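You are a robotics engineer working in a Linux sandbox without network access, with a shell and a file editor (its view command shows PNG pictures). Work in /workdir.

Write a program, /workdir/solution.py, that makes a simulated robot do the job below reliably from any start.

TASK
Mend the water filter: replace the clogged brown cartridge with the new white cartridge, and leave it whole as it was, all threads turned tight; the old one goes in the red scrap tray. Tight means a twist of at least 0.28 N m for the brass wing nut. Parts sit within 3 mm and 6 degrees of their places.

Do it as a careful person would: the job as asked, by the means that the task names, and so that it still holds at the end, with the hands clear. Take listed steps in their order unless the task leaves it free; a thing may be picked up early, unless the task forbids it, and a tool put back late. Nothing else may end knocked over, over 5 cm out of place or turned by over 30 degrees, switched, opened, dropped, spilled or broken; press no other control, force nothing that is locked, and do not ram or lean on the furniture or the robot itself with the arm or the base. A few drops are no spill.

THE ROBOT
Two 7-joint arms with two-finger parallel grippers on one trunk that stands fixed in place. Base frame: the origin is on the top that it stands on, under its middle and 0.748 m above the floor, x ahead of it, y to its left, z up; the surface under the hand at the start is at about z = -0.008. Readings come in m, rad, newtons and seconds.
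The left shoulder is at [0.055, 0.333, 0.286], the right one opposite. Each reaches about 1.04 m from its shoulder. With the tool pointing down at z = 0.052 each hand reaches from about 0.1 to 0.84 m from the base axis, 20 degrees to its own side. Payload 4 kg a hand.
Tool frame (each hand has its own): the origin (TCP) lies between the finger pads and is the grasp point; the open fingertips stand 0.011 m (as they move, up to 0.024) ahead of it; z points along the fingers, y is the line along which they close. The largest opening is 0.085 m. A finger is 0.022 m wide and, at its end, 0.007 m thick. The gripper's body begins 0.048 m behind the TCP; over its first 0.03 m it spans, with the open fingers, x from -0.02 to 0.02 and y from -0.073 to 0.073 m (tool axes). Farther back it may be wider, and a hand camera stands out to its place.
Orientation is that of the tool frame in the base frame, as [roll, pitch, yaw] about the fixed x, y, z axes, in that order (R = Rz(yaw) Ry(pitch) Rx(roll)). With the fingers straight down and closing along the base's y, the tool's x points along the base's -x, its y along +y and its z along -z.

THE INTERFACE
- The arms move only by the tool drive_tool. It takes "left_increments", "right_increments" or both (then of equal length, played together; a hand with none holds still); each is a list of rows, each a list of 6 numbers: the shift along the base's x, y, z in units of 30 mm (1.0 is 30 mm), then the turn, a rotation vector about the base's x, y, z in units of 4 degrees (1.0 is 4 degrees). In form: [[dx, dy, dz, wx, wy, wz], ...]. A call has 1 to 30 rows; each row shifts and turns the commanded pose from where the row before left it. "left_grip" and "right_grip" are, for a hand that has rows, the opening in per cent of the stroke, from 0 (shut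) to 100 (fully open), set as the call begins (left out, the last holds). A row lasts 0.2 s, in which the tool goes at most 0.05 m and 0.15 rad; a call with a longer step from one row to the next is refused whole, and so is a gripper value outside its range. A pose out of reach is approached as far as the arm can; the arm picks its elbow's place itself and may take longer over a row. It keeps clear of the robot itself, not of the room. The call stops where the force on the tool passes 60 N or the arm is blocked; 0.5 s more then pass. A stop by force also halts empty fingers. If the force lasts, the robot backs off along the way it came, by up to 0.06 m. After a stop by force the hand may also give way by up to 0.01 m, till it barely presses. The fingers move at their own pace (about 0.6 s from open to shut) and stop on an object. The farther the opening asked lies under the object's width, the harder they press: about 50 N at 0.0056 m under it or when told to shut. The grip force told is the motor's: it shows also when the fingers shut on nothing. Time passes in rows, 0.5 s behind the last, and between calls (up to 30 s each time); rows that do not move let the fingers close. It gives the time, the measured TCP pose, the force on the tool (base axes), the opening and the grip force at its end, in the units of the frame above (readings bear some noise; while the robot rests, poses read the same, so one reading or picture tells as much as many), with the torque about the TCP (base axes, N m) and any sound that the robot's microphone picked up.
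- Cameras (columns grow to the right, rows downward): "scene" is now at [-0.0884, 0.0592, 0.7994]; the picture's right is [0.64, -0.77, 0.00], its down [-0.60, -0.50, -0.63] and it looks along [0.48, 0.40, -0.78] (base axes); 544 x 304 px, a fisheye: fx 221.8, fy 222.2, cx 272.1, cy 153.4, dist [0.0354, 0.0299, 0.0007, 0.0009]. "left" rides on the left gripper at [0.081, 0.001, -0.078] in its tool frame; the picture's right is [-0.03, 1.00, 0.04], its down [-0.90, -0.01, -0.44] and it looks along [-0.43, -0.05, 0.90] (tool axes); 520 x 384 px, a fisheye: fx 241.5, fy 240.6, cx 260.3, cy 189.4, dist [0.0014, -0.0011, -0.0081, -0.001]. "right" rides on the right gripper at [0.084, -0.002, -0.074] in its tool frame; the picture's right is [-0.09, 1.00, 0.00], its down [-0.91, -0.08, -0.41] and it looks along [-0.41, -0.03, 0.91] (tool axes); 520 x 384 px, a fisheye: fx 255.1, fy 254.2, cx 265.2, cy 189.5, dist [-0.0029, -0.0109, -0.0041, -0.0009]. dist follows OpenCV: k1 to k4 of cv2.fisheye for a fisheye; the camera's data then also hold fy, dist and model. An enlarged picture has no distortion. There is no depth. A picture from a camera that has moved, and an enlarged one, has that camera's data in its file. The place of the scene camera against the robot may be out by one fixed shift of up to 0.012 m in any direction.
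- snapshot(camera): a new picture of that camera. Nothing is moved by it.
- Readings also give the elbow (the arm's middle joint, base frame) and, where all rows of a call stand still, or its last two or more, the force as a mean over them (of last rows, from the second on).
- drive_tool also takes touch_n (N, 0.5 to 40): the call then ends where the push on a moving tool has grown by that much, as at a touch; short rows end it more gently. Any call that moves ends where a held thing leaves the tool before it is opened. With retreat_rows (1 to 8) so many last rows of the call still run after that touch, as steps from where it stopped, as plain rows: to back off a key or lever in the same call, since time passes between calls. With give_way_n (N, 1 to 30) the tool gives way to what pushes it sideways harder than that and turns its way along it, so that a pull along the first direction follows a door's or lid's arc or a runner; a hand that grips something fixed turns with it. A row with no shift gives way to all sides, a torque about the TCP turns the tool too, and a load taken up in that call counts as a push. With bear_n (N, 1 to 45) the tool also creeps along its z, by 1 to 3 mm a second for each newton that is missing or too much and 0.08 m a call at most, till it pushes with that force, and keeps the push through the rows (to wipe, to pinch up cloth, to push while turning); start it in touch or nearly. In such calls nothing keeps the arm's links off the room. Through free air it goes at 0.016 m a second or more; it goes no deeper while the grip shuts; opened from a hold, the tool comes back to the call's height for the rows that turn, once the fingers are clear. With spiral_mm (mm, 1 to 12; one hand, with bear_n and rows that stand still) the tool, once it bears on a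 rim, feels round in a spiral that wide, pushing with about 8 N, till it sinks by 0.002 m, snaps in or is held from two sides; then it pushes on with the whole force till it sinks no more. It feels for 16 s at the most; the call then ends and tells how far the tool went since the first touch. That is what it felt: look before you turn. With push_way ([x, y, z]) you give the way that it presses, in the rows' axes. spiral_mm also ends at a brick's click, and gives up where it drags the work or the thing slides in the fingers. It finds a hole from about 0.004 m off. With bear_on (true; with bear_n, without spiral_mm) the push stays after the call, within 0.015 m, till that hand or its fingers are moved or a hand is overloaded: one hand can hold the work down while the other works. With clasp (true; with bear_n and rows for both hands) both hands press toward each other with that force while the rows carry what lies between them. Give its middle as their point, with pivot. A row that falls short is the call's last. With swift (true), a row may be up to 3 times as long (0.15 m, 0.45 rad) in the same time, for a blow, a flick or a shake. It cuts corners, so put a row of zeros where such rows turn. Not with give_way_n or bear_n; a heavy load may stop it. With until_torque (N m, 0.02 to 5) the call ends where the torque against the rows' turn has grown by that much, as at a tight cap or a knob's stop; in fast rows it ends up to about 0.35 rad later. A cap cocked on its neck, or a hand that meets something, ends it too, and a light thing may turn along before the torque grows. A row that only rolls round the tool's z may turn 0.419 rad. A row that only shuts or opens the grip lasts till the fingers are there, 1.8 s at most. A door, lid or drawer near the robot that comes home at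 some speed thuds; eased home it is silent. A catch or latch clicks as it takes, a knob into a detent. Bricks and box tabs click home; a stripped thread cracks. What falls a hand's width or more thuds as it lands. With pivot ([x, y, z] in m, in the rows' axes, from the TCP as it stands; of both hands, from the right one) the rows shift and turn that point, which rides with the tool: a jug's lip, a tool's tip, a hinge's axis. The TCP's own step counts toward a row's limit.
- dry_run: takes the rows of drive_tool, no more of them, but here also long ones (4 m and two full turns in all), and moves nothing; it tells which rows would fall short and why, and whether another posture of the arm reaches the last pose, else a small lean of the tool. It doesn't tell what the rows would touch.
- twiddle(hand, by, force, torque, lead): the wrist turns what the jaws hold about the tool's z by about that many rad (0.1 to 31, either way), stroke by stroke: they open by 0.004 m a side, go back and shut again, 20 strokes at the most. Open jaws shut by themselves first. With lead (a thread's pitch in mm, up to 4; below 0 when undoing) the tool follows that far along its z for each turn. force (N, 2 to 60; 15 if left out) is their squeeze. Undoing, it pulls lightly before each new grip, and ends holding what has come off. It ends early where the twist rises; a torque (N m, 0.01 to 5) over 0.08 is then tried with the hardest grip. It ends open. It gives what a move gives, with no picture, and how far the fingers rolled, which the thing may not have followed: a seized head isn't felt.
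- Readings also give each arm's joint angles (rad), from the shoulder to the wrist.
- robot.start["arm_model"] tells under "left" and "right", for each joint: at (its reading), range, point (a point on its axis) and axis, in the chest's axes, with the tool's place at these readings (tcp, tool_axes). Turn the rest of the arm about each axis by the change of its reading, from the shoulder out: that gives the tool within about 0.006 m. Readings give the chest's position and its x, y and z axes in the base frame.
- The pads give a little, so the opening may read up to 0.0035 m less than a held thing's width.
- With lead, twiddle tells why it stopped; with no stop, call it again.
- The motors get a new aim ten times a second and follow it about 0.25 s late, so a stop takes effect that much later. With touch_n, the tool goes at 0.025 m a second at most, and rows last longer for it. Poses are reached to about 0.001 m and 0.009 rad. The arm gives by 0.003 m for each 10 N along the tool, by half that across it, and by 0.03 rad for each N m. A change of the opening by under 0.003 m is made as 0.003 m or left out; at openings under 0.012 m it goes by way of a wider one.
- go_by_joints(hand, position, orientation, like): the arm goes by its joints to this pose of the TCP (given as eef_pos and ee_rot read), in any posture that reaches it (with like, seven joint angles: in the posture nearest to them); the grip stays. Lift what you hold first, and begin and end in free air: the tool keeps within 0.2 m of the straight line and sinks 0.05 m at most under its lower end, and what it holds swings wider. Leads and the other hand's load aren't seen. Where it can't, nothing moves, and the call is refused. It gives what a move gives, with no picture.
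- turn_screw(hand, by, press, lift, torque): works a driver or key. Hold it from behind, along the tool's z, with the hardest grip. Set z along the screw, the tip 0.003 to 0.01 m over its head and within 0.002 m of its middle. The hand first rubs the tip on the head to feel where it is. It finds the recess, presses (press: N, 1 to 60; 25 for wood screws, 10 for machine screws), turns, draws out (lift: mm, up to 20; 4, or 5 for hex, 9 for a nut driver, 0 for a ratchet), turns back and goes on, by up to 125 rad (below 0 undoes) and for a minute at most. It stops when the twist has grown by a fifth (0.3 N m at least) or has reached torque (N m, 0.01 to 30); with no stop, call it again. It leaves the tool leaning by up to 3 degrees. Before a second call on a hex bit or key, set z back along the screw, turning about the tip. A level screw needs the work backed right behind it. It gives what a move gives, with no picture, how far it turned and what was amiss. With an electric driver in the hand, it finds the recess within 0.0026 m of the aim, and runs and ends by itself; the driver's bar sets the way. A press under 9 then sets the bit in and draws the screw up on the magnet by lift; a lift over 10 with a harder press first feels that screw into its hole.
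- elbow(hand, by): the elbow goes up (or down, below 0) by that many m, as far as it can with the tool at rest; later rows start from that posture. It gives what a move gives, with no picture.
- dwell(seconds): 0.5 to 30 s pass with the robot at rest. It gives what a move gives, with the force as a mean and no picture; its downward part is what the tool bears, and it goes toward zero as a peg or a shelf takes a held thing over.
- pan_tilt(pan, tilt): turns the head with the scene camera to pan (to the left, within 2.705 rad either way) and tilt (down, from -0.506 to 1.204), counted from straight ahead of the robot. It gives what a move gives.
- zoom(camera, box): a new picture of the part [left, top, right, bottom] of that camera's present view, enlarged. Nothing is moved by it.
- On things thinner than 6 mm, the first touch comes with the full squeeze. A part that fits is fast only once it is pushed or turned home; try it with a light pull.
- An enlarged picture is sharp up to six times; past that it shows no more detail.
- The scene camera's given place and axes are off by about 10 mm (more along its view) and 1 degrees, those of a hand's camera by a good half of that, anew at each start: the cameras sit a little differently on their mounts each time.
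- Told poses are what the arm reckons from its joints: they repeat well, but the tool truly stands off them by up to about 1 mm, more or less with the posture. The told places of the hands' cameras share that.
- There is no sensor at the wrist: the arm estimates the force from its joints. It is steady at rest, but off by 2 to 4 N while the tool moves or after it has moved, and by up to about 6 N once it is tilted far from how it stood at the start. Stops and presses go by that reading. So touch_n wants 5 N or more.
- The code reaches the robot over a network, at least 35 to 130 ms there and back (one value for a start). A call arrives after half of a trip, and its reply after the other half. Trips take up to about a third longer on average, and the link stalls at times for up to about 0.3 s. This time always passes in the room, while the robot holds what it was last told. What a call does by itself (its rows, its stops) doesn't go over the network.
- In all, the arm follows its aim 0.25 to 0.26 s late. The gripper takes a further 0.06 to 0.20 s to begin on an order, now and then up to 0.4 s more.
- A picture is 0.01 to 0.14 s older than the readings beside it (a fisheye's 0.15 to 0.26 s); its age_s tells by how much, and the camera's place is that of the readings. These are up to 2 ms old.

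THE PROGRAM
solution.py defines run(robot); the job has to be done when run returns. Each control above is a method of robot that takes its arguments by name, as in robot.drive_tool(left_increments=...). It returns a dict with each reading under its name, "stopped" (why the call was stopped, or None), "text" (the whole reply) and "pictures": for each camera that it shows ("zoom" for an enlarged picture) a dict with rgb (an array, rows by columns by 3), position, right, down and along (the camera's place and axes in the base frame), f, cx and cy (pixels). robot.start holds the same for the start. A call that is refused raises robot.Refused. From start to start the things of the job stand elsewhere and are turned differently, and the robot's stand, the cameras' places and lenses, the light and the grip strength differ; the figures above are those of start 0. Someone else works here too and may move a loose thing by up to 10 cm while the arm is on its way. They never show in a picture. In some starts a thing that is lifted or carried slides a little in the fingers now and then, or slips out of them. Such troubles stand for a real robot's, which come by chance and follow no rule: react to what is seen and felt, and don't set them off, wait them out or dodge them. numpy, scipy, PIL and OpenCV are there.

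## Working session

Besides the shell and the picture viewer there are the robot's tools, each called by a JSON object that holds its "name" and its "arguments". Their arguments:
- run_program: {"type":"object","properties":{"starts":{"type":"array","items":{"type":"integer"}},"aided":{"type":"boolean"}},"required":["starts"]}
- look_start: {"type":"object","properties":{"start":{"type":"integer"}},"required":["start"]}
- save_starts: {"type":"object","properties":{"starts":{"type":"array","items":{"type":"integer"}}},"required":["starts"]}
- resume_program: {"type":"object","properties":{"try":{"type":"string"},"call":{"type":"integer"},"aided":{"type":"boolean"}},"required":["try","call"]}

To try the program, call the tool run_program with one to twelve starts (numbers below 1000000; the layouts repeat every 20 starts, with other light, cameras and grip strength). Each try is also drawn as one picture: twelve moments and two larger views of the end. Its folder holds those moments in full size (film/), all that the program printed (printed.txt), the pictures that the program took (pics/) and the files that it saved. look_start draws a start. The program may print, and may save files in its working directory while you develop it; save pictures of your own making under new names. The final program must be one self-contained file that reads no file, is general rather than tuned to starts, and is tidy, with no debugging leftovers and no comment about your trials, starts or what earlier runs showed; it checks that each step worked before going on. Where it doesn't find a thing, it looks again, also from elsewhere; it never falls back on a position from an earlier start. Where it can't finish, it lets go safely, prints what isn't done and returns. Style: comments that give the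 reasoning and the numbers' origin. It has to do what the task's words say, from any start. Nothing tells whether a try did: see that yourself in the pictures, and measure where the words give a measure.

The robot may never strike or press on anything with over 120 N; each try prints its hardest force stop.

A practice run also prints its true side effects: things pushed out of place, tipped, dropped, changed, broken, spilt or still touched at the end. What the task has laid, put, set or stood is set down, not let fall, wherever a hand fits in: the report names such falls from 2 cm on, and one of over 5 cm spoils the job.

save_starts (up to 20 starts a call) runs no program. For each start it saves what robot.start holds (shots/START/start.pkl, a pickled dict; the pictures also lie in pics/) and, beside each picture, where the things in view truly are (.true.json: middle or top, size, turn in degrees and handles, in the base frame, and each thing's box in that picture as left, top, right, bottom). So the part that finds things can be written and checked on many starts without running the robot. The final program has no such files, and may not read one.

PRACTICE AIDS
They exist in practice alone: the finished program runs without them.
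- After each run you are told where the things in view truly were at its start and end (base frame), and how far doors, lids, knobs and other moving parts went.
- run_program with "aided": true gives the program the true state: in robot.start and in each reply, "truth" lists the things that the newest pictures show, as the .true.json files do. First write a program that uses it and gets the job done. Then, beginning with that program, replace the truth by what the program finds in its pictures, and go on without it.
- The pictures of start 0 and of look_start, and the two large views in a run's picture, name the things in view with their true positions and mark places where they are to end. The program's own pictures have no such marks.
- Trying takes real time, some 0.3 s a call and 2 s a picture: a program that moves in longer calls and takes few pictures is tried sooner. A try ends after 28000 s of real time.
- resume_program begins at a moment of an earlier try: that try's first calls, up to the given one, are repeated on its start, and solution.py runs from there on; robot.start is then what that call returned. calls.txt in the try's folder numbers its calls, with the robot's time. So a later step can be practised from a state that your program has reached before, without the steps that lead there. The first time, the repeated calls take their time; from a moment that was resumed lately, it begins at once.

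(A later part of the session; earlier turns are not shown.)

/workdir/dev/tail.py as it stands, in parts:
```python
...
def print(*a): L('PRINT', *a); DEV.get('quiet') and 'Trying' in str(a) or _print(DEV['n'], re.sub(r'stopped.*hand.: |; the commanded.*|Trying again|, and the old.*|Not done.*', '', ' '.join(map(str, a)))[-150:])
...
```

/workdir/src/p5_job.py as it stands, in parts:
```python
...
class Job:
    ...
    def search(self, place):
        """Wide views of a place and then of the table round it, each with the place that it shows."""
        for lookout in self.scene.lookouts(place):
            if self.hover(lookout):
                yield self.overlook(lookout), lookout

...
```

```bash
cd /workdir && for r in 211 217 3 8 14 16; do echo == $r; grep -E 'PRINT|INSPECT|DROP|STEP' runs/031_start$r/log.txt | sed -E 's/ +/ /g' | cut -c1-170 | head -48; done
```

```text
== 211
 151 256.5 DROP wing nut off [-2. -3. 0.] to [0.478, -0.071, 0.005] tilt 90 r 0.118
 151 256.5 PRINT Trying again: injected
 159 267.9 INSPECT False wing nut astray guess [573. 0. 190.] err [ 93. 69. 253.] tilt 0 true [0.478, -0.071, 0.005] 90
 168 294.8 INSPECT True wing nut on the table guess [479. -72. 5.] err [ 0. -1. -0.] tilt 90 true [0.478, -0.071, 0.005] 90
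 189 334.7 PRINT Trying again: stopped in row 9 (left hand): the held thing left the tool; the commanded pose is now the measured one
 203 367.8 INSPECT True wing nut on the table guess [409. 175. 4.] err [ 0. -1. -0.] tilt 123 true [0.408, 0.176, 0.004] 121
 236 442.6 STEP wing nut calls 108
 262 492.2 DROP wing nut off [-1. 1. 0.] to [0.573, 0.0, 0.199] tilt 0 r 0.0
 262 492.2 PRINT Trying again: injected
 271 508.5 INSPECT True wing nut on the filter guess [573. 0. 190.] err [-0. 0. -1.] tilt 0 true [0.573, 0.0, 0.199] 0
 281 525.8 PRINT Trying again: stopped in row 5 (left hand): the held thing left the tool; the commanded pose is now the measured one
 292 543.5 INSPECT True wing nut on the filter guess [573. 0. 190.] err [-0. 0. -1.] tilt 0 true [0.573, 0.0, 0.199] 0
 302 560.4 PRINT Trying again: stopped in row 5 (left hand): the held thing left the tool; the commanded pose is now the measured one
 313 578.0 INSPECT True wing nut on the filter guess [573. 0. 190.] err [-0. 1. -1.] tilt 0 true [0.573, 0.0, 0.199] 0
 323 594.9 PRINT Trying again: stopped in row 5 (left hand): the held thing left the tool; the commanded pose is now the measured one
 334 612.5 INSPECT True wing nut on the filter guess [573. 0. 190.] err [-0. 0. -1.] tilt 0 true [0.573, 0.0, 0.199] 0
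 344 629.8 PRINT Trying again: stopped in row 5 (left hand): the held thing left the tool; the commanded pose is now the measured one
 355 647.5 INSPECT True wing nut on the filter guess [573. 0. 190.] err [ 0. 0. -1.] tilt 0 true [0.573, 0.0, 0.199] 0
 365 664.3 PRINT Trying again: stopped in row 5 (left hand): the held thing left the tool; the commanded pose is now the measured one
 376 682.0 INSPECT True wing nut on the filter guess [573. 0. 190.] err [-0. 0. -1.] tilt 0 true [0.573, 0.0, 0.199] 0
 386 698.7 PRINT Trying again: stopped in row 5 (left hand): the held thing left the tool; the commanded pose is now the measured one
 397 716.6 INSPECT True wing nut on the filter guess [573. 0. 190.] err [-0. 0. -1.] tilt 0 true [0.573, 0.0, 0.199] 0
 407 733.6 PRINT Trying again: stopped in row 5 (left hand): the held thing left the tool; the commanded pose is now the measured one
 418 751.3 INSPECT True wing nut on the filter guess [573. 0. 190.] err [-0. 1. -1.] tilt 0 true [0.573, 0.0, 0.199] 0
 428 768.8 PRINT Trying again: stopped in row 5 (left hand): the held thing left the tool; the commanded pose is now the measured one
 439 786.6 INSPECT True wing nut on the filter guess [573. 0. 190.] err [-0. 1. -1.] tilt 0 true [0.573, 0.0, 0.199] 0
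 449 803.2 PRINT Trying again: stopped in row 5 (left hand): the held thing left the tool; the commanded pose is now the measured one
 460 821.0 INSPECT True wing nut on the filter guess [573. 0. 190.] err [-0. 0. -1.] tilt 0 true [0.573, 0.0, 0.199] 0
 470 837.8 PRINT Trying again: stopped in row 5 (left hand): the held thing left the tool; the commanded pose is now the measured one
 481 855.6 INSPECT True wing nut on the filter guess [573. 0. 190.] err [-0. 0. -1.] tilt 0 true [0.573, 0.0, 0.199] 0
 491 872.4 PRINT Trying again: stopped in row 5 (left hand): the held thing left the tool; the commanded pose is now the measured one
 491 872.4 PRINT Giving up: the wing nut could not be put on the table
 491 872.4 PRINT Not done: dome on the table, cap on the table, old cartridge in the tray, new cartridge on the filter, cap on the filter, dome on the filter, wing nut on
== 217
 162 266.5 DROP wing nut off [-1. -0. 0.] to [0.267, -0.024, 0.186] tilt 0 r 0.001
 162 266.5 PRINT Trying again: injected
 171 281.2 INSPECT True wing nut on the filter guess [268. -24. 177.] err [ 1. -0. -1.] tilt 0 true [0.267, -0.024, 0.186] 0
 197 322.4 STEP wing nut calls 58
 220 363.7 DROP wing nut off [4. 7. 0.] to [0.399, 0.091, 0.006] tilt 0 r 0.174
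 220 363.7 PRINT Trying again: injected
 228 378.5 INSPECT False wing nut astray guess [268. -24. 177.] err [-128. -108. 237.] tilt 0 true [0.399, 0.091, 0.006] 0
 237 415.1 INSPECT True wing nut on the table guess [399. 91. 7.] err [0. 0. 3.] tilt 0 true [0.399, 0.091, 0.006] 0
 267 488.5 STEP wing nut calls 70
 290 525.2 DROP wing nut off [-22. 11. 0.] to [0.09, -0.004, 0.003] tilt 90 r 0.179
 290 525.2 PRINT Trying again: injected
 299 539.3 INSPECT False wing nut astray guess [268. -24. 177.] err [155. -8. 227.] tilt 0 true [0.09, -0.004, 0.003] 90
 311 576.7 INSPECT False wing nut astray guess [329. -71. 5.] err [155. -8. 227.] tilt 0 true [0.09, -0.004, 0.003] 90
 320 615.7 INSPECT True wing nut on the table guess [92. -3. 5.] err [ 1. -1. 1.] tilt 90 true [0.09, -0.004, 0.003] 90
 331 644.6 PRINT Trying again: stopped in row 1 (left hand): the held thing left the tool; the commanded pose is now the measured one
 343 679.5 INSPECT True wing nut on the table guess [109. -21. 7.] err [ 0. -0. -2.] tilt 0 true [0.108, -0.021, 0.006] 0
 378 747.6 STEP wing nut calls 111
 453 874.2 DROP cap off [24. 8. 0.] to [0.393, 0.017, 0.011] tilt 132 r 0.132
 453 874.2 PRINT Trying again: injected
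 461 885.3 INSPECT False cap astray guess [268. -24. 130.] err [-101. -34. 235.] tilt 0 true [0.393, 0.017, 0.011] 132
 470 917.9 INSPECT True cap on the table guess [391. 15. 13.] err [-0. -1. 5.] tilt 130 true [0.393, 0.017, 0.011] 132
 506 1008.5 INSPECT True cap on the table guess [ 154. -160. 13.] err [ 2. -1. 1.] tilt 130 true [0.153, -0.16, 0.011] 132
 545 1096.5 INSPECT True cap on the table guess [ 167. -158. 8.] err [ 1. -1. -0.] tilt 0 true [0.166, -0.157, 0.007] 0
 545 1096.5 STEP cap calls 115
 567 1139.5 DROP cap off [-0. 1. 0.] to [0.267, -0.023, 0.13] tilt 0 r 0.001
 567 1139.5 PRINT Trying again: injected
 575 1152.2 INSPECT True cap on the filter guess [268. -24. 130.] err [ 1. -0. -1.] tilt 0 true [0.267, -0.023, 0.13] 0
 600 1199.2 STEP cap calls 55
 818 1616.3 PRINT The filter is mended, and the old cartridge is in the tray.
== 3
 137 234.1 DROP wing nut off [-1. 3. 0.] to [0.397, 0.055, 0.002] tilt 90 r 0.184
 137 234.1 PRINT Trying again: injected
 145 249.5 INSPECT False wing nut astray guess [ 322. -113. 189.] err [ -76. -166. 249.] tilt 0 true [0.397, 0.055, 0.002] 90
 157 291.1 INSPECT True wing nut on the table guess [396. 54. 3.] err [-0. 1. -4.] tilt 90 true [0.397, 0.055, 0.002] 90
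 194 392.3 INSPECT True wing nut on the table guess [524. 322. 3.] err [-0. 0. -3.] tilt 90 true [0.522, 0.322, 0.002] 90
 206 425.5 PRINT Trying again: stopped in row 1 (left hand): the held thing left the tool; the commanded pose is now the measured one
 218 452.2 INSPECT True wing nut on the table guess [527. 308. 3.] err [-0. 0. -4.] tilt 90 true [0.526, 0.308, 0.002] 90
 230 478.0 PRINT Trying again: stopped in row 1 (left hand): the force on the tool passed its limit at 60 N (the readings are from after the stop); the commanded pose is 
 246 517.0 INSPECT True wing nut on the table guess [342. 244. 3.] err [-0. -0. -2.] tilt 90 true [0.339, 0.246, 0.002] 90
 275 580.9 STEP wing nut calls 161
 300 633.3 DROP wing nut off [-2. -2. 0.] to [0.13, -0.22, 0.002] tilt 90 r 0.22
 300 633.3 PRINT Trying again: injected
 308 648.6 INSPECT False wing nut astray guess [ 322. -113. 189.] err [190. 104. 251.] tilt 0 true [0.13, -0.22, 0.002] 90
 320 679.4 INSPECT False wing nut astray guess [ 330. -159. 3.] err [190. 104. 251.] tilt 0 true [0.13, -0.22, 0.002] 90
 331 708.2 INSPECT False wing nut astray guess [532. -95. 3.] err [190. 104. 251.] tilt 0 true [0.13, -0.22, 0.002] 90
 338 728.1 INSPECT False wing nut astray guess [346. -33. 3.] err [190. 104. 251.] tilt 0 true [0.13, -0.22, 0.002] 90
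 347 762.1 INSPECT True wing nut on the table guess [ 131. -221. 3.] err [-1. -0. -4.] tilt 90 true [0.13, -0.22, 0.002] 90
 383 859.7 INSPECT True wing nut on the table guess [522. 318. 3.] err [-0. 0. -3.] tilt 90 true [0.521, 0.317, 0.002] 90
 396 890.0 PRINT Trying again: stopped in row 10 (left hand): the held thing left the tool; the commanded pose is now the measured one
 408 912.1 INSPECT True wing nut on the table guess [396. 283. 3.] err [-0. 1. -3.] tilt 90 true [0.393, 0.283, 0.002] 90
 421 942.0 PRINT Trying again: stopped in row 3 (left hand): the held thing left the tool; the commanded pose is now the measured one
 433 967.3 INSPECT True wing nut on the table guess [380. 278. 3.] err [-0. 0. -4.] tilt 90 true [0.379, 0.278, 0.002] 90
 470 1048.3 STEP wing nut calls 195
 495 1095.8 DROP wing nut off [-0. 1. 0.] to [0.322, -0.114, 0.196] tilt 0 r 0.001
 495 1095.8 PRINT Trying again: injected
 503 1106.2 INSPECT True wing nut on the filter guess [ 322. -113. 189.] err [ 0. 1. -0.] tilt 0 true [0.322, -0.114, 0.196] 0
 530 1154.2 STEP wing nut calls 60
 574 1235.9 PRINT Trying again: stopped in row 16 (right hand): the held thing left the tool; the commanded pose is now the measured one
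 586 1258.6 INSPECT True cap on the table guess [ 484. -418. 7.] err [ 0. 1. -2.] tilt 180 true [0.484, -0.419, 0.006] 180
 602 1300.9 PRINT Trying again: stopped (right hand): the held thing left the tool; the commanded pose is now the measured one
 615 1331.9 INSPECT True cap on the table guess [ 486. -289. 7.] err [ 1. 0. -2.] tilt 0 true [0.485, -0.289, 0.006] 0
 667 1445.7 DROP cap off [1. 3. 0.] to [0.424, -0.094, 0.008] tilt 173 r 0.103
 667 1445.7 PRINT Trying again: injected
 675 1461.4 INSPECT False cap astray guess [ 322. -113. 138.] err [-100. -17. 252.] tilt 0 true [0.424, -0.094, 0.008] 173
 684 1487.5 INSPECT True cap on the table guess [421. -98. 7.] err [-3. -5. -4.] tilt 180 true [0.424, -0.094, 0.008] 173
 690 1509.8 PRINT Trying again: the cap is not where it should be
 703 1533.1 INSPECT True cap on the table guess [421. -99. 7.] err [-2. -5. -2.] tilt 180 true [0.424, -0.094, 0.008] 173
 740 1621.8 INSPECT True cap on the table guess [523. 322. 7.] err [-0. 0. -3.] tilt 180 true [0.522, 0.321, 0.006] 180
 780 1709.9 INSPECT True cap on the table guess [511. 226. 7.] err [ 0. 1. -3.] tilt 0 true [0.509, 0.225, 0.006] 0
 780 1709.9 STEP cap calls 136
 802 1756.2 DROP cap off [-1. 0. 0.] to [0.323, -0.114, 0.138] tilt 0 r 0.001
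 802 1756.2 PRINT Trying again: injected
 810 1769.0 INSPECT True cap on the filter guess [ 322. -113. 138.] err [-0. 1. -1.] tilt 0 true [0.323, -0.114, 0.138] 0
 822 1799.6 PRINT Trying again: stopped (left hand): the held thing left the tool; the commanded pose is now the measured one
 839 1824.7 INSPECT True cap on the table guess [211. 311. 7.] err [-1. 0. 1.] tilt 0 true [0.211, 0.311, 0.006] 180
 839 1824.7 STEP cap calls 59
 934 2042.9 PRINT Trying again: the cap is not where it should be
 943 2064.0 INSPECT True cap on the filter guess [ 322. -113. 138.] err [0. 0. 3.] tilt 0 true [0.322, -0.113, 0.134] 180
== 8
 144 233.3 DROP wing nut off [-10. 23. 0.] to [0.245, 0.09, 0.005] tilt 90 r 0.179
 144 233.3 PRINT Trying again: injected
 152 247.1 INSPECT False wing nut astray guess [265. -88. 179.] err [ 10. -155. 232.] tilt 0 true [0.245, 0.09, 0.005] 90
 165 281.3 INSPECT False wing nut astray guess [463. 33. 7.] err [ 10. -155. 232.] tilt 0 true [0.245, 0.09, 0.005] 90
 171 298.9 INSPECT False wing nut astray guess [512. -5. 7.] err [ 10. -155. 232.] tilt 0 true [0.245, 0.09, 0.005] 90
 185 334.1 INSPECT True wing nut on the table guess [245. 89. 7.] err [-0. -1. 1.] tilt 90 true [0.245, 0.09, 0.005] 90
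 215 402.1 STEP wing nut calls 94
 240 455.5 DROP wing nut off [-8. -1. 0.] to [0.014, -0.141, 0.005] tilt 90 r 0.256
 240 455.5 PRINT Trying again: injected
 248 472.3 INSPECT False wing nut astray guess [265. -88. 179.] err [243. 52. 242.] tilt 0 true [0.014, -0.141, 0.005] 90
 260 507.0 INSPECT True wing nut on the table guess [ 15. -140. 7.] err [-1. 1. -1.] tilt 90 true [0.014, -0.141, 0.005] 90
 295 599.2 INSPECT True wing nut on the table guess [414. 341. 9.] err [-0. -2. 0.] tilt 0 true [0.415, 0.342, 0.008] 0
 295 599.2 STEP wing nut calls 80
 317 645.2 DROP wing nut off [-2. -8. 0.] to [0.264, -0.337, 0.005] tilt 90 r 0.249
 317 645.2 PRINT Trying again: injected
 325 660.2 INSPECT False wing nut astray guess [265. -88. 179.] err [ -1. 241. 244.] tilt 0 true [0.264, -0.337, 0.005] 90
 334 686.6 INSPECT False wing nut astray guess [ 253. -141. 7.] err [ -1. 241. 244.] tilt 0 true [0.264, -0.337, 0.005] 90
 343 709.9 INSPECT True wing nut on the table guess [ 263. -336. 7.] err [-1. -1. -1.] tilt 90 true [0.264, -0.337, 0.005] 90
 373 773.8 STEP wing nut calls 78
 452 914.0 DROP cap off [-1. 3. 0.] to [0.265, -0.089, 0.131] tilt 0 r 0.001
 452 914.0 PRINT Trying again: injected
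 460 927.4 INSPECT True cap on the filter guess [265. -88. 131.] err [0. 1. 0.] tilt 0 true [0.265, -0.089, 0.131] 0
 485 974.2 STEP cap calls 56
 508 1009.5 DROP cap off [-0. 3. 0.] to [0.176, 0.104, 0.009] tilt 0 r 0.212
 508 1009.5 PRINT Trying again: injected
 516 1023.0 INSPECT False cap astray guess [265. -88. 131.] err [ 89. -189. 241.] tilt 0 true [0.176, 0.104, 0.009] 0
 534 1062.6 INSPECT True cap on the table guess [175. 103. 10.] err [-1. -1. 1.] tilt 0 true [0.176, 0.104, 0.009] 0
 569 1138.8 STEP cap calls 84
 712 1434.8 PRINT Trying again: stopped (left hand): the held thing left the tool; the commanded pose is now the measured one
 725 1465.9 INSPECT True wing nut on the table guess [576. 222. 7.] err [ 0. -1. -1.] tilt 90 true [0.577, 0.223, 0.005] 90
 764 1553.9 INSPECT True wing nut on the table guess [343. 49. 7.] err [-1. -1. 1.] tilt 90 true [0.344, 0.049, 0.005] 90
 811 1663.9 PRINT Trying again: stopped in row 9 (left hand): the held thing left the tool; the commanded pose is now the measured one
 823 1689.2 INSPECT True wing nut on the table guess [571. 367. 9.] err [0. 1. 2.] tilt 0 true [0.572, 0.368, 0.008] 0
 836 1728.1 PRINT Trying again: stopped (left hand): the held thing left the tool; the commanded pose is now the measured one
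 848 1759.3 INSPECT True wing nut on the table guess [541. 197. 9.] err [ 0. -0. 4.] tilt 0 true [0.542, 0.197, 0.008] 0
 962 1984.6 PRINT The filter is mended, and the old cartridge is in the tray.
== 14
 146 250.5 INSPECT True wing nut on the table guess [ 97. -24. 6.] err [-1. 0. -1.] tilt 0 true [0.098, -0.024, 0.005] 0
 165 287.9 DROP wing nut off [-3. -2. 0.] to [0.33, -0.232, 0.002] tilt 90 r 0.21
 165 287.9 PRINT Trying again: injected
 173 299.1 INSPECT False wing nut astray guess [319. -22. 197.] err [-14. 209. 268.] tilt 0 true [0.33, -0.232, 0.002] 90
 191 360.4 INSPECT True wing nut on the table guess [ 332. -232. 3.] err [ 2. -0. -2.] tilt 90 true [0.33, -0.232, 0.002] 90
 221 429.7 STEP wing nut calls 84
 247 477.0 DROP wing nut off [-1. -0. 0.] to [0.319, -0.022, 0.205] tilt 0 r 0.0
 247 477.0 PRINT Trying again: injected
 256 491.8 INSPECT True wing nut on the filter guess [319. -22. 197.] err [ 0. -0. -1.] tilt 0 true [0.319, -0.022, 0.205] 0
 271 515.7 PRINT Trying again: the fingers did not close on the wing nut as they should
 282 536.2 INSPECT True wing nut on the filter guess [319. -22. 197.] err [ 1. -1. -1.] tilt 0 true [0.319, -0.022, 0.205] 0
 311 584.6 STEP wing nut calls 90
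 386 699.9 DROP cap off [-2. -2. 0.] to [0.125, -0.356, 0.011] tilt 132 r 0.386
 386 699.9 PRINT Trying again: injected
 394 712.2 INSPECT False cap astray guess [319. -22. 144.] err [192. 332. 241.] tilt 0 true [0.125, -0.356, 0.011] 132
 453 831.4 INSPECT False cap astray guess [ 601. -151. 7.] err [192. 332. 241.] tilt 0 true [0.125, -0.356, 0.011] 132
 465 869.6 INSPECT True cap on the table guess [ 128. -356. 12.] err [1. 1. 1.] tilt 130 true [0.125, -0.356, 0.011] 132
 468 888.4 PRINT Trying again: the left arm fell short
 479 910.1 INSPECT True cap on the table guess [ 125. -356. 12.] err [ 0. -0. 2.] tilt 130 true [0.125, -0.356, 0.011] 132
 491 952.3 PRINT Trying again: no hand gets to the cap
 502 972.9 INSPECT True cap on the table guess [ 125. -356. 12.] err [1. 0. 1.] tilt 130 true [0.125, -0.356, 0.011] 132
 514 1014.3 PRINT Trying again: no hand gets to the cap
 526 1045.9 INSPECT True cap on the table guess [ 125. -356. 12.] err [0. 1. 1.] tilt 130 true [0.125, -0.356, 0.011] 132
 529 1066.3 PRINT Trying again: the left arm fell short
 541 1099.2 INSPECT True cap on the table guess [ 125. -356. 12.] err [ 0. -0. 2.] tilt 130 true [0.125, -0.356, 0.011] 132
 557 1153.6 PRINT Trying again: no hand gets to the cap
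 569 1182.1 INSPECT True cap on the table guess [ 125. -356. 12.] err [-1. -0. -2.] tilt 130 true [0.125, -0.356, 0.011] 132
 587 1238.9 PRINT Trying again: no hand gets to the cap
 600 1262.2 INSPECT True cap on the table guess [ 125. -356. 12.] err [ 0. -1. -0.] tilt 130 true [0.125, -0.356, 0.011] 132
 613 1301.6 PRINT Trying again: no hand gets to the cap
 624 1321.1 INSPECT True cap on the table guess [ 125. -355. 12.] err [-0. -0. -1.] tilt 130 true [0.125, -0.356, 0.011] 132
 634 1358.8 PRINT Trying again: no hand gets to the cap
 646 1390.5 INSPECT True cap on the table guess [ 125. -356. 12.] err [-1. -1. -0.] tilt 130 true [0.125, -0.356, 0.011] 132
 665 1454.5 PRINT Trying again: no hand gets to the cap
 678 1493.8 INSPECT True cap on the table guess [ 125. -356. 12.] err [ 1. -0. 4.] tilt 130 true [0.125, -0.356, 0.011] 132
 681 1514.8 PRINT Trying again: the left arm fell short
 693 1545.9 INSPECT True cap on the table guess [ 125. -356. 12.] err [ 1. -0. 2.] tilt 130 true [0.125, -0.356, 0.011] 132
 709 1601.9 PRINT Trying again: no hand gets to the cap
 709 1601.9 PRINT Giving up: the cap could not be put on the table
 709 1601.9 PRINT Not done: old cartridge in the tray, new cartridge on the filter, cap on the filter, dome on the filter, wing nut on the filter
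== 16
 152 242.1 DROP wing nut off [-3. 7. 0.] to [0.441, 0.114, 0.014] tilt 90 r 0.091
 152 242.1 PRINT Trying again: injected
 161 256.9 INSPECT False wing nut astray guess [463. 25. 186.] err [ 19. -81. 224.] tilt 0 true [0.441, 0.114, 0.014] 90
 173 289.9 INSPECT False wing nut astray guess [403. -29. 6.] err [ 19. -81. 224.] tilt 0 true [0.441, 0.114, 0.014] 90
 179 303.0 INSPECT False wing nut astray guess [529. -20. 6.] err [ 19. -81. 224.] tilt 0 true [0.441, 0.114, 0.014] 90
 188 329.4 INSPECT False wing nut astray guess [457. 124. 6.] err [ 19. -81. 224.] tilt 0 true [0.441, 0.114, 0.014] 90
 197 363.4 INSPECT False wing nut astray guess [446. 97. 6.] err [ 19. -81. 224.] tilt 0 true [0.441, 0.114, 0.014] 90
 206 395.5 INSPECT False wing nut astray guess [511. 48. 4.] err [ 19. -81. 224.] tilt 0 true [0.441, 0.114, 0.014] 90
 222 426.7 INSPECT False wing nut astray guess [ 403. -269. 6.] err [ 19. -81. 224.] tilt 0 true [0.441, 0.114, 0.014] 90
 237 479.1 INSPECT False wing nut astray guess [ 575. -183. 6.] err [ 19. -81. 224.] tilt 0 true [0.441, 0.114, 0.014] 90
 243 510.8 INSPECT False wing nut astray guess [647. -20. 6.] err [ 19. -81. 224.] tilt 0 true [0.441, 0.114, 0.014] 90
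 261 566.9 INSPECT False wing nut astray guess [ 159. -289. 6.] err [ 19. -81. 224.] tilt 0 true [0.441, 0.114, 0.014] 90
 274 616.6 INSPECT False wing nut astray guess [ 573. -197. 6.] err [ 19. -81. 224.] tilt 0 true [0.441, 0.114, 0.014] 90
 275 621.5 PRINT Trying again: stopped (right hand): the arm was blocked (forearm on something outside); the commanded pose is now the measured one
 283 637.0 INSPECT False wing nut astray guess [463. 25. 186.] err [ 19. -81. 224.] tilt 0 true [0.441, 0.114, 0.014] 90
 292 668.1 INSPECT False wing nut astray guess [518. 42. 6.] err [ 19. -81. 224.] tilt 0 true [0.441, 0.114, 0.014] 90
 301 689.6 INSPECT False wing nut astray guess [ 528. -205. 6.] err [ 19. -81. 224.] tilt 0 true [0.441, 0.114, 0.014] 90
 310 717.0 INSPECT False wing nut astray guess [456. 109. 6.] err [ 19. -81. 224.] tilt 0 true [0.441, 0.114, 0.014] 90
 316 732.7 INSPECT False wing nut astray guess [542. 7. 6.] err [ 19. -81. 224.] tilt 0 true [0.441, 0.114, 0.014] 90
 328 774.0 INSPECT False wing nut astray guess [400. 68. 4.] err [ 19. -81. 224.] tilt 0 true [0.441, 0.114, 0.014] 90
 338 804.9 INSPECT False wing nut astray guess [ 406. -286. 6.] err [ 19. -81. 224.] tilt 0 true [0.441, 0.114, 0.014] 90
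 345 827.0 INSPECT False wing nut astray guess [ 360. -251. 6.] err [ 19. -81. 224.] tilt 0 true [0.441, 0.114, 0.014] 90
 358 871.3 INSPECT False wing nut astray guess [397. 15. 4.] err [ 19. -81. 224.] tilt 0 true [0.441, 0.114, 0.014] 90
 367 892.2 INSPECT False wing nut astray guess [ 574. -187. 6.] err [ 19. -81. 224.] tilt 0 true [0.441, 0.114, 0.014] 90
 373 907.1 INSPECT False wing nut astray guess [535. -15. 4.] err [ 19. -81. 224.] tilt 0 true [0.441, 0.114, 0.014] 90
 397 992.9 PRINT Trying again: stopped (right hand): the arm was blocked (forearm on something outside); the commanded pose is now the measured one
 405 1009.3 INSPECT False wing nut astray guess [463. 25. 186.] err [ 19. -81. 224.] tilt 0 true [0.441, 0.114, 0.014] 90
 414 1042.8 INSPECT False wing nut astray guess [518. 71. 4.] err [ 19. -81. 224.] tilt 0 true [0.441, 0.114, 0.014] 90
 422 1069.6 PRINT Trying again: stopped (right hand): the arm was blocked (forearm on something outside); the commanded pose is now the measured one
 430 1082.1 INSPECT False wing nut astray guess [463. 25. 186.] err [ 19. -81. 224.] tilt 0 true [0.441, 0.114, 0.014] 90
 440 1115.7 INSPECT False wing nut astray guess [401. 17. 6.] err [ 19. -81. 224.] tilt 0 true [0.441, 0.114, 0.014] 90
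 449 1147.6 INSPECT False wing nut astray guess [405. -29. 6.] err [ 19. -81. 224.] tilt 0 true [0.441, 0.114, 0.014] 90
 455 1159.9 INSPECT False wing nut astray guess [ 570. -187. 6.] err [ 19. -81. 224.] tilt 0 true [0.441, 0.114, 0.014] 90
 464 1191.4 INSPECT False wing nut astray guess [542. 7. 6.] err [ 19. -81. 224.] tilt 0 true [0.441, 0.114, 0.014] 90
 470 1206.5 INSPECT False wing nut astray guess [460. 116. 6.] err [ 19. -81. 224.] tilt 0 true [0.441, 0.114, 0.014] 90
 479 1230.9 INSPECT False wing nut astray guess [444. 102. 6.] err [ 19. -81. 224.] tilt 0 true [0.441, 0.114, 0.014] 90
 492 1288.1 INSPECT False wing nut astray guess [ 404. -289. 6.] err [ 19. -81. 224.] tilt 0 true [0.441, 0.114, 0.014] 90
 505 1326.1 INSPECT False wing nut astray guess [395. 66. 4.] err [ 19. -81. 224.] tilt 0 true [0.441, 0.114, 0.014] 90
 534 1426.2 PRINT Trying again: stopped (right hand): the arm was blocked (forearm on something outside); the commanded pose is now the measured one
 542 1440.0 INSPECT False wing nut astray guess [463. 25. 186.] err [ 19. -81. 224.] tilt 0 true [0.441, 0.114, 0.014] 90
 555 1477.0 INSPECT False wing nut astray guess [ 562. -195. 6.] err [ 19. -81. 224.] tilt 0 true [0.441, 0.114, 0.014] 90
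 564 1509.9 INSPECT False wing nut astray guess [459. 109. 6.] err [ 19. -81. 224.] tilt 0 true [0.441, 0.114, 0.014] 90
 570 1525.5 INSPECT False wing nut astray guess [537. -12. 6.] err [ 19. -81. 224.] tilt 0 true [0.441, 0.114, 0.014] 90
 579 1555.6 INSPECT False wing nut astray guess [446. 97. 6.] err [ 19. -81. 224.] tilt 0 true [0.441, 0.114, 0.014] 90
 593 1590.8 INSPECT False wing nut astray guess [ 404. -277. 6.] err [ 19. -81. 224.] tilt 0 true [0.441, 0.114, 0.014] 90
 605 1626.4 INSPECT False wing nut astray guess [397. 15. 4.] err [ 19. -81. 224.] tilt 0 true [0.441, 0.114, 0.014] 90
 614 1649.3 INSPECT False wing nut astray guess [787. 18. 6.] err [ 19. -81. 224.] tilt 0 true [0.441, 0.114, 0.014] 90
 621 1665.7 INSPECT False wing nut astray guess [ 576. -190. 6.] err [ 19. -81. 224.] tilt 0 true [0.441, 0.114, 0.014] 90
```

```bash
cd /workdir && cat dev/lg.sh; dev/lg.sh 031_start211 272 283 . | cut -c1-230; echo; dev/lg.sh 031_start14 262 272 . | cut -c1-200;  echo; dev/lg.sh 031_start16 274 276 . | cut -c1-260; grep -h "blocked" runs/031_start16/log.txt | grep -v PRINT | sed -E 's/ +/ /g' | cut -c1-170
```

```text
#!/bin/bash
# lg.sh run from to [grep]
awk -v a=$2 -v b=$3 '$1+0>=a && $1+0<=b && $1 ~ /^[0-9]+$/' /workdir/runs/$1/log.txt | grep -E "${4:-.}" | sed -E 's/move\///; s/ +/ /g; s/\[ /[/g; s/ \]/]/g; s/(stopped in row [0-9]+) \((left|right) hand\)(: [^;]*);.*/\1\3/; s/^ ?([0-9]+) [0-9.]+/\1/' | if [ -z "$Q" ]; then sed -E 's/ q \[[^]]*\]//'; else cat; fi | cut -c1-190
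272 work_x/grasp/swing l [572.5 0.7 266.9] F [0 0 -1] T 0.03 w 36.7 
272 STANCE 4 (0.1, 'left', 'lean', 0.0, 'twist', -0.37)
273 work_x/grasp/grip l [573. 0.2 266.6] F [0 0 -1] T 0.01 w 50.8 
274 work_x/grasp/lower/move l [572.9 0.2 243.] F [-1 1 -1] T 0.0 w 50.8 
275 work_x/grasp/sight/look l [572.6 0. 243.6] F [-1 1 -1] T 0.0 w 50.8 
276 FIT grasp/sight NUT [572.7 0.3 187.3] tilt 0.0 s 1.011 share 0.88
277 work_x/grasp/move l [572.6 0. 243.4] F [-1 1 0] T -0.05 w 50.8 
278 work_x/grasp/grip l [572.6 0. 243.4] F [-1 1 0] T -0.05 w 30.8 
279 work_x/grasp/lower/move l [572.7 0. 214.1] F [-1 1 -1] T 0.0 w 30.8 
280 work_x/grasp/close_on/grip l [573. 0.3 214.3] F [0 2 -1] T -0.07 w 15.9 
281 work_x/grasp/unscrew/spin l [586.1 14.3 216.8] F [2 2 -1] T -0.04 w 0.0 held[-20 -4 17] tilt0 yaw46 stopped in row 5: the held thing left the tool
281 PRINT Trying again: stopped in row 5: the held thing left the tool
282 work_x/recover l [586.1 14.4 216.8] F [2 2 0] T -0.05 w 0.0 held[-20 -4 17] tilt0 yaw46 
283 work_x/recover/grip l [589.2 16.9 217.] F [9 2 -2] T -0.07 w 37.3 

262 work_x/grasp/move l [319.5 -22. 249.8] F [1 0 -1] T 0.01 w 52.1 
263 work_x/grasp/grip l [319.5 -22.1 249.8] F [1 0 -1] T 0.02 w 32.0 
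264 work_x/grasp/lower/move l [319.6 -21.9 218.3] F [1 0 1] T 0.08 w 32.0 
265 work_x/grasp/close_on/grip l [319.7 -21.6 219.3] F [2 0 2] T -0.07 w 16.8 
266 work_x/grasp/unscrew/spin l [333.9 -8.6 220.7] F [22 22 0] T -0.35 w 0.0 held[-20 2 15] tilt0 yaw56 
267 work_x/grasp/unscrew/nut_is_free l [331.5 -7.9 222.4] F [19 23 -4] T -0.04 w 0.0 held[-20 4 16] tilt2 yaw70 
268 work_x/grasp/unscrew/nut_is_free l [331.8 -8. 221.8] F [18 24 3] T -0.12 w 0.0 held[-20 4 15] tilt2 yaw68 
269 work_x/grasp/unscrew/regrip/grip l [331.8 -8.1 221.5] F [0 0 1] T -0.21 w 50.2 held[-19 3 16] tilt0 yaw75 
270 work_x/grasp/unscrew/regrip/spin l [319.9 -21.5 219.3] F [0 0 0] T 0.04 w 50.2 held[1 0 14] tilt0 yaw77 
271 work_x/grasp/unscrew/regrip/close_on/grip l [319.5 -21.4 219.4] F [1 -1 0] T 0.1 w 40.3 held[1 0 14] tilt0 yaw77 
271 PRINT Trying again: the fingers did not close on the wing nut as they should
272 work_x/recover l [319.5 -21.4 219.4] F [1 -1 0] T 0.1 w 40.3 held[1 0 13] tilt0 yaw77 

274 FIT inspect/locate NUT [585.5 -191.8 3.3] tilt 90.0 s 0.989 share 0.24
274 INSPECT False wing nut astray guess [573. -197. 6.] err [19. -81. 224.] tilt 0 true [0.441, 0.114, 0.014] 90
275 work_x/find/hunt/inspect/look_twice/swing r [547.7 -359.7 355.1] F [1 -1 2] T -0.18 w 85.2 the right forearm leant on something, up to 62 N hardest press of base, trunk or arm so far: 60
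275 PRINT Trying again: stopped (right hand): the arm was blocked (forearm on something outside); the commanded pose is now the measured one
276 work_x/recover r [547.5 -359.8 355.] F [1 -1 2] T -0.18 w 85.2 hardest press of base, trunk or arm so far: 60 N stops so far: 1 
 275 621.5 work_x/move/find/hunt/inspect/look_twice/swing r [ 547.7 -359.7 355.1] F [ 1 -1 2] T -0.18 w 85.2 q [-0.4 0.4 0. 1.4 -0.5 1.4 1.5] the right forearm leant on s
 397 992.9 work_x/move/find/hunt/inspect/look_twice/swing/swing r [ 607.2 -342.3 359.1] F [-3 -2 -1] T -0.19 w 85.2 q [-0.3 0.7 -0.1 0.7 -0.4 1.9 1.8] the right forearm l
 422 1069.6 work_x/move/find/hunt/inspect/look_twice/swing r [ 554.5 -351.7 357.8] F [-2 -2 0] T -0.2 w 85.2 q [-0.3 0.6 -0. 0.9 -0.4 1.9 2.1] the right forearm leant on 
 534 1426.2 work_x/move/find/hunt/inspect/look_twice/swing/swing r [ 550.6 -344.5 357.5] F [-4 0 0] T -0.47 w 85.2 q [-0.3 0.7 -0.1 0.9 -0.4 1.9 2.1] the right forearm le
 820 2318.5 work_x/move/find/hunt/inspect/look_twice/swing r [ 541.5 -374.2 289. ] F [-2 2 -2] T -0.16 w 85.2 q [-0.3 0.7 -0. 1.1 -0.3 1.7 2.4] the right forearm leant on
 823 2321.9 work_x/move/find/hunt/inspect/look_twice/rise/move r [ 541.5 -374.1 332.6] F [ 0 -1 1] T -0.27 w 85.2 q [-0.3 0.7 -0. 0.9 -0.3 1.9 2.4] the right forearm lean
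 874 2484.5 work_x/move/find/hunt/inspect/look_twice/swing r [ 525.8 -374.7 344.3] F [ 0 -1 1] T -0.02 w 85.2 q [-0.4 0.4 -0. 1.3 -0.4 1.5 1.8] the right forearm leant on
 894 2535.8 work_x/move/find/hunt/inspect/look_twice/swing r [ 599.9 -345.1 357.6] F [-1 0 0] T -0.23 w 85.2 q [-0.3 0.7 -0. 0.8 -0.4 1.8 2. ] the right forearm leant on 
 990 2849.4 work_x/move/find/hunt/inspect/look_twice/move r [ 495.4 -358.6 357.6] F [-4 -1 -1] T -0.36 w 85.2 q [-0.3 0.6 -0.1 1.1 -0.3 1.9 2.4] the right forearm leant o
1025 2958.5 work_x/move/find/hunt/inspect/look_twice/swing r [ 509.8 -369.6 327.6] F [ 2 -1 0] T -0.01 w 85.2 q [-0.4 0.3 0. 1.5 -0.5 1.4 1.8] the right forearm leant on 
```

```bash
cd /workdir && Q=1 dev/lg.sh 031_start211 268 284 'swing|spin|close_on|rise|recover' | cut -c1-200; echo; Q=1 dev/lg.sh 031_start211 20 36 'swing|spin|close_on' | cut -c1-200; echo; Q=1 dev/lg.sh 031_start14 256 300 'swing|spin|close_on' | cut -c1-200; grep -E '^ *(281|266) ' runs/031_start211/log.txt runs/031_start14/log.txt | grep spin | cut -c150-700
```

```text
269 work_x/find/hunt/inspect/look_twice/swing l [585.4 -48.2 277.] F [-2 -1 1] T -0.01 w 36.7 q [0.6 0.9 -0. 0.5 0. 1.7 0.6] 
272 work_x/grasp/swing l [572.5 0.7 266.9] F [0 0 -1] T 0.03 w 36.7 q [0.6 0.8 0. 0.8 -0. 1.5 0.4] 
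280 work_x/grasp/close_on/grip l [573. 0.3 214.3] F [0 2 -1] T -0.07 w 15.9 q [0.6 0.8 0. 1. -0. 1.4 0.4] 
281 work_x/grasp/unscrew/spin l [586.1 14.3 216.8] F [2 2 -1] T -0.04 w 0.0 q [1. 0.9 1.1 1. -0.8 1.5 -1.2] held[-20 -4 17] tilt0 yaw46 stopped in row 5: the held thing left the tool
282 work_x/recover l [586.1 14.4 216.8] F [2 2 0] T -0.05 w 0.0 q [1. 0.9 1.1 1. -0.8 1.5 -1.2] held[-20 -4 17] tilt0 yaw46 
283 work_x/recover/grip l [589.2 16.9 217.] F [9 2 -2] T -0.07 w 37.3 q [1. 0.9 1.1 1. -0.8 1.5 -1.2] 
284 work_x/recover/rise/move l [585.3 14.8 267.] F [0 -1 -2] T -0.02 w 36.7 q [0.9 0.9 1.1 0.9 -0.7 1.7 -1.2] 

22 work_x/survey/measure_filter/spin l [571.2 0.9 250.7] F [0 0 -1] T 0.03 w 85.3 q [0.2 1. -1. 0.8 0.8 1.6 1.] 
25 work_x/survey/measure_filter/spin l [572.1 0.1 251.2] F [0 0 0] T -0.06 w 85.3 q [0.6 0.8 -0. 0.9 0. 1.5 -0.] 
29 work_x/grasp/swing l [572.5 0.7 266.9] F [1 1 -1] T -0.03 w 85.3 q [0.6 0.8 0. 0.8 -0. 1.5 -0.7] 

257 work_x/grasp/swing l [319.8 -23. 273.8] F [1 0 1] T 0.01 w 38.0 q [0.9 0.3 -0. 1.6 0. 1.3 -0.] 
265 work_x/grasp/close_on/grip l [319.7 -21.6 219.3] F [2 0 2] T -0.07 w 16.8 q [0.9 0.4 -0. 1.7 0. 1.1 -0.] 
266 work_x/grasp/unscrew/spin l [333.9 -8.6 220.7] F [22 22 0] T -0.35 w 0.0 q [1.7 0.6 1.2 1.7 -0.6 1.2 -1.] held[-20 2 15] tilt0 yaw56 
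270 work_x/grasp/unscrew/regrip/spin l [319.9 -21.5 219.3] F [0 0 0] T 0.04 w 50.2 q [0.3 0.6 -1.1 1.6 0.6 1.2 1.] held[1 0 14] tilt0 yaw77 
271 work_x/grasp/unscrew/regrip/close_on/grip l [319.5 -21.4 219.4] F [1 -1 0] T 0.1 w 40.3 q [0.3 0.6 -1.1 1.6 0.6 1.2 1.] held[1 0 14] tilt0 yaw77 
275 work_x/find/hunt/inspect/look_twice/swing/swing/swing l [316.3 -28. 268.] F [1 -1 1] T -0.01 w 50.5 q [0.9 0.4 -0. 1.4 0. 1.4 1.2] 
276 work_x/find/hunt/inspect/look_twice/swing/swing/swing l [319.7 -43.1 268.7] F [1 1 1] T 0.03 w 50.5 q [1. 0.4 0. 1.4 -0. 1.4 0.9] 
277 work_x/find/hunt/inspect/look_twice/swing/swing l [330. -71.2 273.5] F [0 0 0] T -0.07 w 50.5 q [1. 0.4 -0. 1.4 0. 1.3 0.2] 
280 work_x/find/hunt/inspect/look_twice/swing l [348. 18.4 274.3] F [0 -1 0] T -0.14 w 50.5 q [0.8 0.3 0. 1.6 -0. 1.2 -1.9] 
283 work_x/grasp/swing l [320.1 -22.3 273.8] F [2 1 0] T -0.13 w 50.5 q [0.9 0.3 -0. 1.6 0. 1.2 -0.2] 
291 work_x/grasp/close_on/grip l [319.3 -21.6 219.3] F [1 -1 0] T 0.08 w 16.8 q [0.9 0.4 -0. 1.7 0. 1.1 -0.2] 
292 work_x/grasp/unscrew/spin l [319.5 -22. 220.1] F [3 1 0] T -0.1 w 16.8 q [1.6 0.5 1. 1.7 -0.5 1.2 -1.1] held[0 0 14] tilt0 yaw-23 
296 work_x/set_down/bring/swing/swing/swing l [274.4 -22.4 255.] F [1 0 0] T -0.17 w 16.8 q [1. 0.4 -0. 1.6 -0. 1.3 -1.4] held[-1 0 14] tilt5 yaw-23 
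297 work_x/set_down/bring/swing/swing/swing l [237. -43.8 255.6] F [0 1 -1] T -0.1 w 16.8 q [1.1 0.3 -0. 1.6 -0. 1.2 -1.3] held[-1 1 14] tilt3 yaw-23 
298 work_x/set_down/bring/swing/swing l [153.4 -78. 255.] F [0 0 0] T -0.16 w 16.8 q [1.3 0.3 -0. 1.7 0. 1.2 -1.] held[0 0 14] tilt0 yaw-23 
5 -1.2] held[-20  -4  17] tilt0 yaw46 stopped in row 5 (left hand): the held thing left the tool; the commanded pose is now the measured one stopped in row 5 (left hand): the held thing left the tool; the commanded pose is now the measured one
 -1. ] held[-20   2  15] tilt0 yaw56  
```

```bash
cd /workdir; Q=1 dev/lg.sh 031_start211 36 52 'spin|close_on' | cut -c1-170; echo; Q=1 dev/lg.sh 031_start14 30 50 'spin|close_on' | cut -c1-170; cat > dev/spins.py <<'EOF'
import glob,re,numpy as np,sys
rows=[]
for f in sorted(glob.glob('/workdir/runs/0[123]*_start*/log.txt')):
    prev=None
    for l in open(f):
        l=re.sub(r'\[ +','[',l)
        m=re.search(r'^ *(\d+) +\S+ (\S+) ([lr]) \[([^\]]*)\] F \[([^\]]*)\].* q \[([^\]]*)\]',l)
        if not m: continue
        p=np.array(m[4].split(),float); q=np.array(m[6].split(),float)
        if m[2].endswith('spin') and prev is not None and prev[0]==m[3]:
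            rows.append((np.linalg.norm((p-prev[1])[:2]),f[14:-8],m[1],m[2].split('/')[-2],m[3],p,prev[2],q,np.array(m[5].split(),float)))
        prev=(m[3],p,q)
print(len(rows)); d=np.array([r[0] for r in rows]); q3=np.array([abs(r[7][2]) for r in rows])
for a in np.arange(0,2.2,.2):
    k=(q3>=a-.01)&(q3<a+.19)
    if k.any(): print('q3',round(a,1),k.sum(),np.round(np.percentile(d[k],[50,95,100]),1))
seen=set()
for r in sorted(rows,key=lambda r:-r[0]):
    if r[0]<2.5: break
    if (r[1],r[3]) in seen: continue
    seen.add((r[1],r[3])); print(round(r[0],1),*r[1:5],r[6],r[7],r[8])
    if len(seen)>22: break
EOF
python dev/spins.py
```

```text
37 work_x/grasp/close_on/grip l [573. 0.8 206.1] F [-2 1 1] T 0.04 w 15.9 q [0.6 0.8 0. 1. -0. 1.4 -0.7] 
38 work_x/grasp/unscrew/spin l [572.7 0.9 206.2] F [0 2 0] T -0.02 w 15.9 q [0.9 0.9 0.7 1. -0.5 1.5 -1.3] held[-1 1 15] tilt0 yaw-23 
42 work_x/grasp/unscrew/regrip/spin l [573.4 0.4 206.4] F [0 0 -1] T 0.02 w 50.0 q [0.2 1. -1. 1. 0.8 1.5 1.2] held[1 0 15] tilt0 yaw-22 
43 work_x/grasp/unscrew/regrip/close_on/grip l [572.7 0.9 206.2] F [-1 2 0] T 0.02 w 15.9 q [0.2 1. -1. 1. 0.8 1.5 1.2] held[1 -1 15] tilt0 yaw-22 
44 work_x/grasp/unscrew/spin l [572.6 0.9 206.8] F [1 4 -2] T 0.08 w 15.9 q [1. 1. 1.1 1. -0.8 1.6 -1.1] held[-1 1 15] tilt0 yaw-22 
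48 work_x/grasp/unscrew/regrip/spin l [573.4 0.9 206.6] F [-1 0 -1] T -0.05 w 50.0 q [0.2 1. -1.2 0.9 0.9 1.6 1.1] held[1 0 15] tilt0 yaw-22 
49 work_x/grasp/unscrew/regrip/close_on/grip l [573. 1.2 207.3] F [-3 1 -1] T -0.07 w 15.9 q [0.2 1. -1.2 0.9 0.9 1.6 1.1] held[1 -1 15] tilt0 yaw-22 
50 work_x/grasp/unscrew/spin l [572.4 0.4 207.9] F [-4 4 0] T 0.03 w 15.9 q [1. 1. 1.2 1. -0.9 1.6 -1.1] held[0 1 15] tilt0 yaw-22 

36 work_x/grasp/close_on/grip l [319.6 -21.5 212.] F [3 1 3] T -0.1 w 16.8 q [0.9 0.4 -0. 1.7 0. 1.1 0.1] 
37 work_x/grasp/unscrew/spin l [319.9 -21.7 212.5] F [5 1 0] T 0.04 w 16.8 q [1.7 0.7 1.3 1.7 -0.7 1.3 -0.9] held[-1 0 14] tilt0 yaw-23 
41 work_x/grasp/unscrew/regrip/spin l [319.7 -21.6 212.3] F [1 0 1] T -0.07 w 49.5 q [0.2 0.7 -1.2 1.7 0.7 1.3 1.] held[1 0 14] tilt0 yaw-22 
42 work_x/grasp/unscrew/regrip/close_on/grip l [319.3 -21.5 211.8] F [0 0 1] T -0.16 w 16.8 q [0.2 0.7 -1.2 1.7 0.7 1.3 1.] held[1 0 14] tilt0 yaw-22 
43 work_x/grasp/unscrew/spin l [320.1 -21.8 212.7] F [4 3 1] T 0.09 w 16.8 q [1.7 0.7 1.3 1.7 -0.7 1.3 -0.9] held[-1 -1 14] tilt0 yaw-23 
47 work_x/grasp/unscrew/regrip/spin l [319.8 -22.5 213.7] F [1 0 1] T 0.09 w 49.5 q [0.2 0.7 -1.2 1.7 0.7 1.3 1.] held[0 1 15] tilt0 yaw-22 
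48 work_x/grasp/unscrew/regrip/close_on/grip l [319.2 -21.4 212.9] F [0 0 1] T -0.09 w 16.8 q [0.2 0.7 -1.2 1.7 0.7 1.3 1.] held[1 0 14] tilt0 yaw-22 
49 work_x/grasp/unscrew/spin l [320.1 -21.9 213.8] F [5 1 0] T -0.04 w 16.8 q [1.7 0.7 1.3 1.7 -0.7 1.3 -0.9] held[-1 -1 15] tilt0 yaw-23 
3599
q3 0.0 186 [0.2 1.  1.9]
q3 0.2 61 [0.3 1.4 1.8]
q3 0.4 178 [0.5 1.7 2.8]
q3 0.6 165 [0.6 2.1 3.4]
q3 0.8 206 [0.6 2.2 5. ]
q3 1.0 622 [ 0.7  1.8 19.6]
q3 1.2 1380 [ 0.7  1.8 19.3]
q3 1.4 411 [0.6 2.1 4.8]
q3 1.6 347 [0.7 1.7 2.8]
q3 1.8 43 [0.7 2.3 2.6]
19.6 031_start211 470 unscrew l [ 0.6  0.8 -0.   1.   0.   1.4  0.3] [ 1.   1.   1.1  1.  -0.8  1.6 -1.1] [ 2.  0. -2.]
19.3 031_start14 266 unscrew l [ 0.9  0.4 -0.   1.7  0.   1.1 -0. ] [ 1.7  0.6  1.2  1.7 -0.6  1.2 -1. ] [22. 22.  0.]
17.9 031_start14 270 regrip l [ 1.7  0.6  1.2  1.7 -0.6  1.3 -1. ] [ 0.3  0.6 -1.1  1.6  0.6  1.2  1. ] [0. 0. 0.]
5.1 022_start41 1421 screw_down l [ 1.7  0.6  1.2  1.7 -0.6  1.2 -0.9] [ 0.3  0.8 -1.2  1.7  0.7  1.3  0.9] [-6. -4.  2.]
5.0 024_start125 356 screw_down l [ 1.9  0.7  1.4  1.8 -0.7  1.3 -0.8] [ 0.5  0.5 -0.9  1.8  0.5  1.1  1. ] [ 0. -2.  0.]
4.8 024_start125 326 regrip l [ 0.4  0.5 -1.   1.8  0.5  1.1  1.1] [ 1.9  0.7  1.4  1.8 -0.7  1.3 -0.8] [1. 0. 0.]
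4.6 022_start41 1423 regrip l [ 0.3  0.7 -1.2  1.7  0.7  1.3  0.9] [ 1.7  0.7  1.2  1.7 -0.6  1.2 -0.9] [ 0. -2.  1.]
3.6 017_start103 313 screw_down l [ 1.6  0.8  1.2  1.4 -0.7  1.4 -1. ] [ 0.5  0.9 -1.2  1.4  0.8  1.4  0.9] [-2. -6.  1.]
3.4 017_start103 315 regrip l [ 0.5  0.9 -1.2  1.4  0.8  1.4  0.9] [ 1.7  0.8  1.2  1.4 -0.8  1.4 -1. ] [0. 1. 0.]
3.4 028_start143 894 screw_down r [-0.3  0.8 -1.6  2.   0.8  1.3  0.6] [ 1.2  0.2  0.6  2.  -0.2  1.  -1.4] [ 3. -3.  3.]
3.2 023_start122 92 unscrew r [ 1.9  0.9  1.8  1.9 -0.9  1.6 -0.6] [ 0.5  0.3 -0.6  1.8  0.2  1.   1.4] [-5. -4.  0.]
3.1 028_start142 1058 regrip r [ 1.9  0.7  1.5  1.9 -0.7  1.3 -0.8] [ 0.2  0.5 -0.9  1.8  0.4  1.1  1.2] [-1.  0.  1.]
3.0 020_start6 97 unscrew l [-0.1  1.  -1.4  1.4  0.9  1.5  0.9] [ 1.1  0.7  1.   1.4 -0.6  1.3 -1.1] [ 0.  5. -1.]
2.9 031_start8 949 regrip l [ 0.4  0.8 -1.2  1.6  0.8  1.3  0.9] [ 1.8  0.7  1.2  1.6 -0.7  1.3 -0.9] [2. 2. 0.]
2.9 027_start203 360 regrip l [ 0.5  0.9 -1.1  1.4  0.8  1.4  1. ] [ 1.7  0.9  1.3  1.4 -0.8  1.4 -0.9] [ 0. -2. -2.]
2.8 028_start143 884 regrip r [ 1.2  0.2  0.7  2.  -0.2  1.  -1.4] [-0.3  0.8 -1.6  2.   0.8  1.3  0.6] [ 2. -1.  1.]
2.7 023_start126 79 unscrew l [-0.1  1.  -1.4  1.4  0.9  1.5  0.9] [ 1.1  0.7  1.1  1.5 -0.6  1.3 -1. ] [3. 1. 1.]
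2.7 021_start28 97 unscrew l [ 0.5  0.7 -1.   1.6  0.6  1.2  1. ] [ 1.9  0.8  1.4  1.6 -0.8  1.4 -0.8] [ 5.  5. -1.]
2.7 028_start142 1056 screw_down r [ 0.3  0.5 -0.9  1.8  0.4  1.1  1.2] [ 1.9  0.7  1.5  1.9 -0.7  1.3 -0.8] [-6.  0.  2.]
2.7 017_start106 69 regrip l [ 1.1  0.7  1.   1.5 -0.6  1.3 -1. ] [-0.1  1.  -1.4  1.4  0.9  1.5  0.9] [0. 3. 1.]
2.5 022_start41 91 unscrew l [ 0.2  0.9 -1.4  1.7  0.9  1.4  0.8] [ 1.6  0.5  1.   1.7 -0.5  1.2 -1.1] [-6.  4.  2.]
2.5 023_start122 90 regrip r [ 0.5  0.3 -0.5  1.8  0.2  1.   1.4] [ 1.9  0.9  1.8  1.9 -0.9  1.5 -0.6] [ 1. -1.  0.]
2.5 020_start6 101 regrip l [ 1.1  0.7  1.   1.4 -0.6  1.3 -1.1] [-0.1  1.  -1.4  1.4  0.9  1.5  0.9] [ 3. -1.  1.]
```

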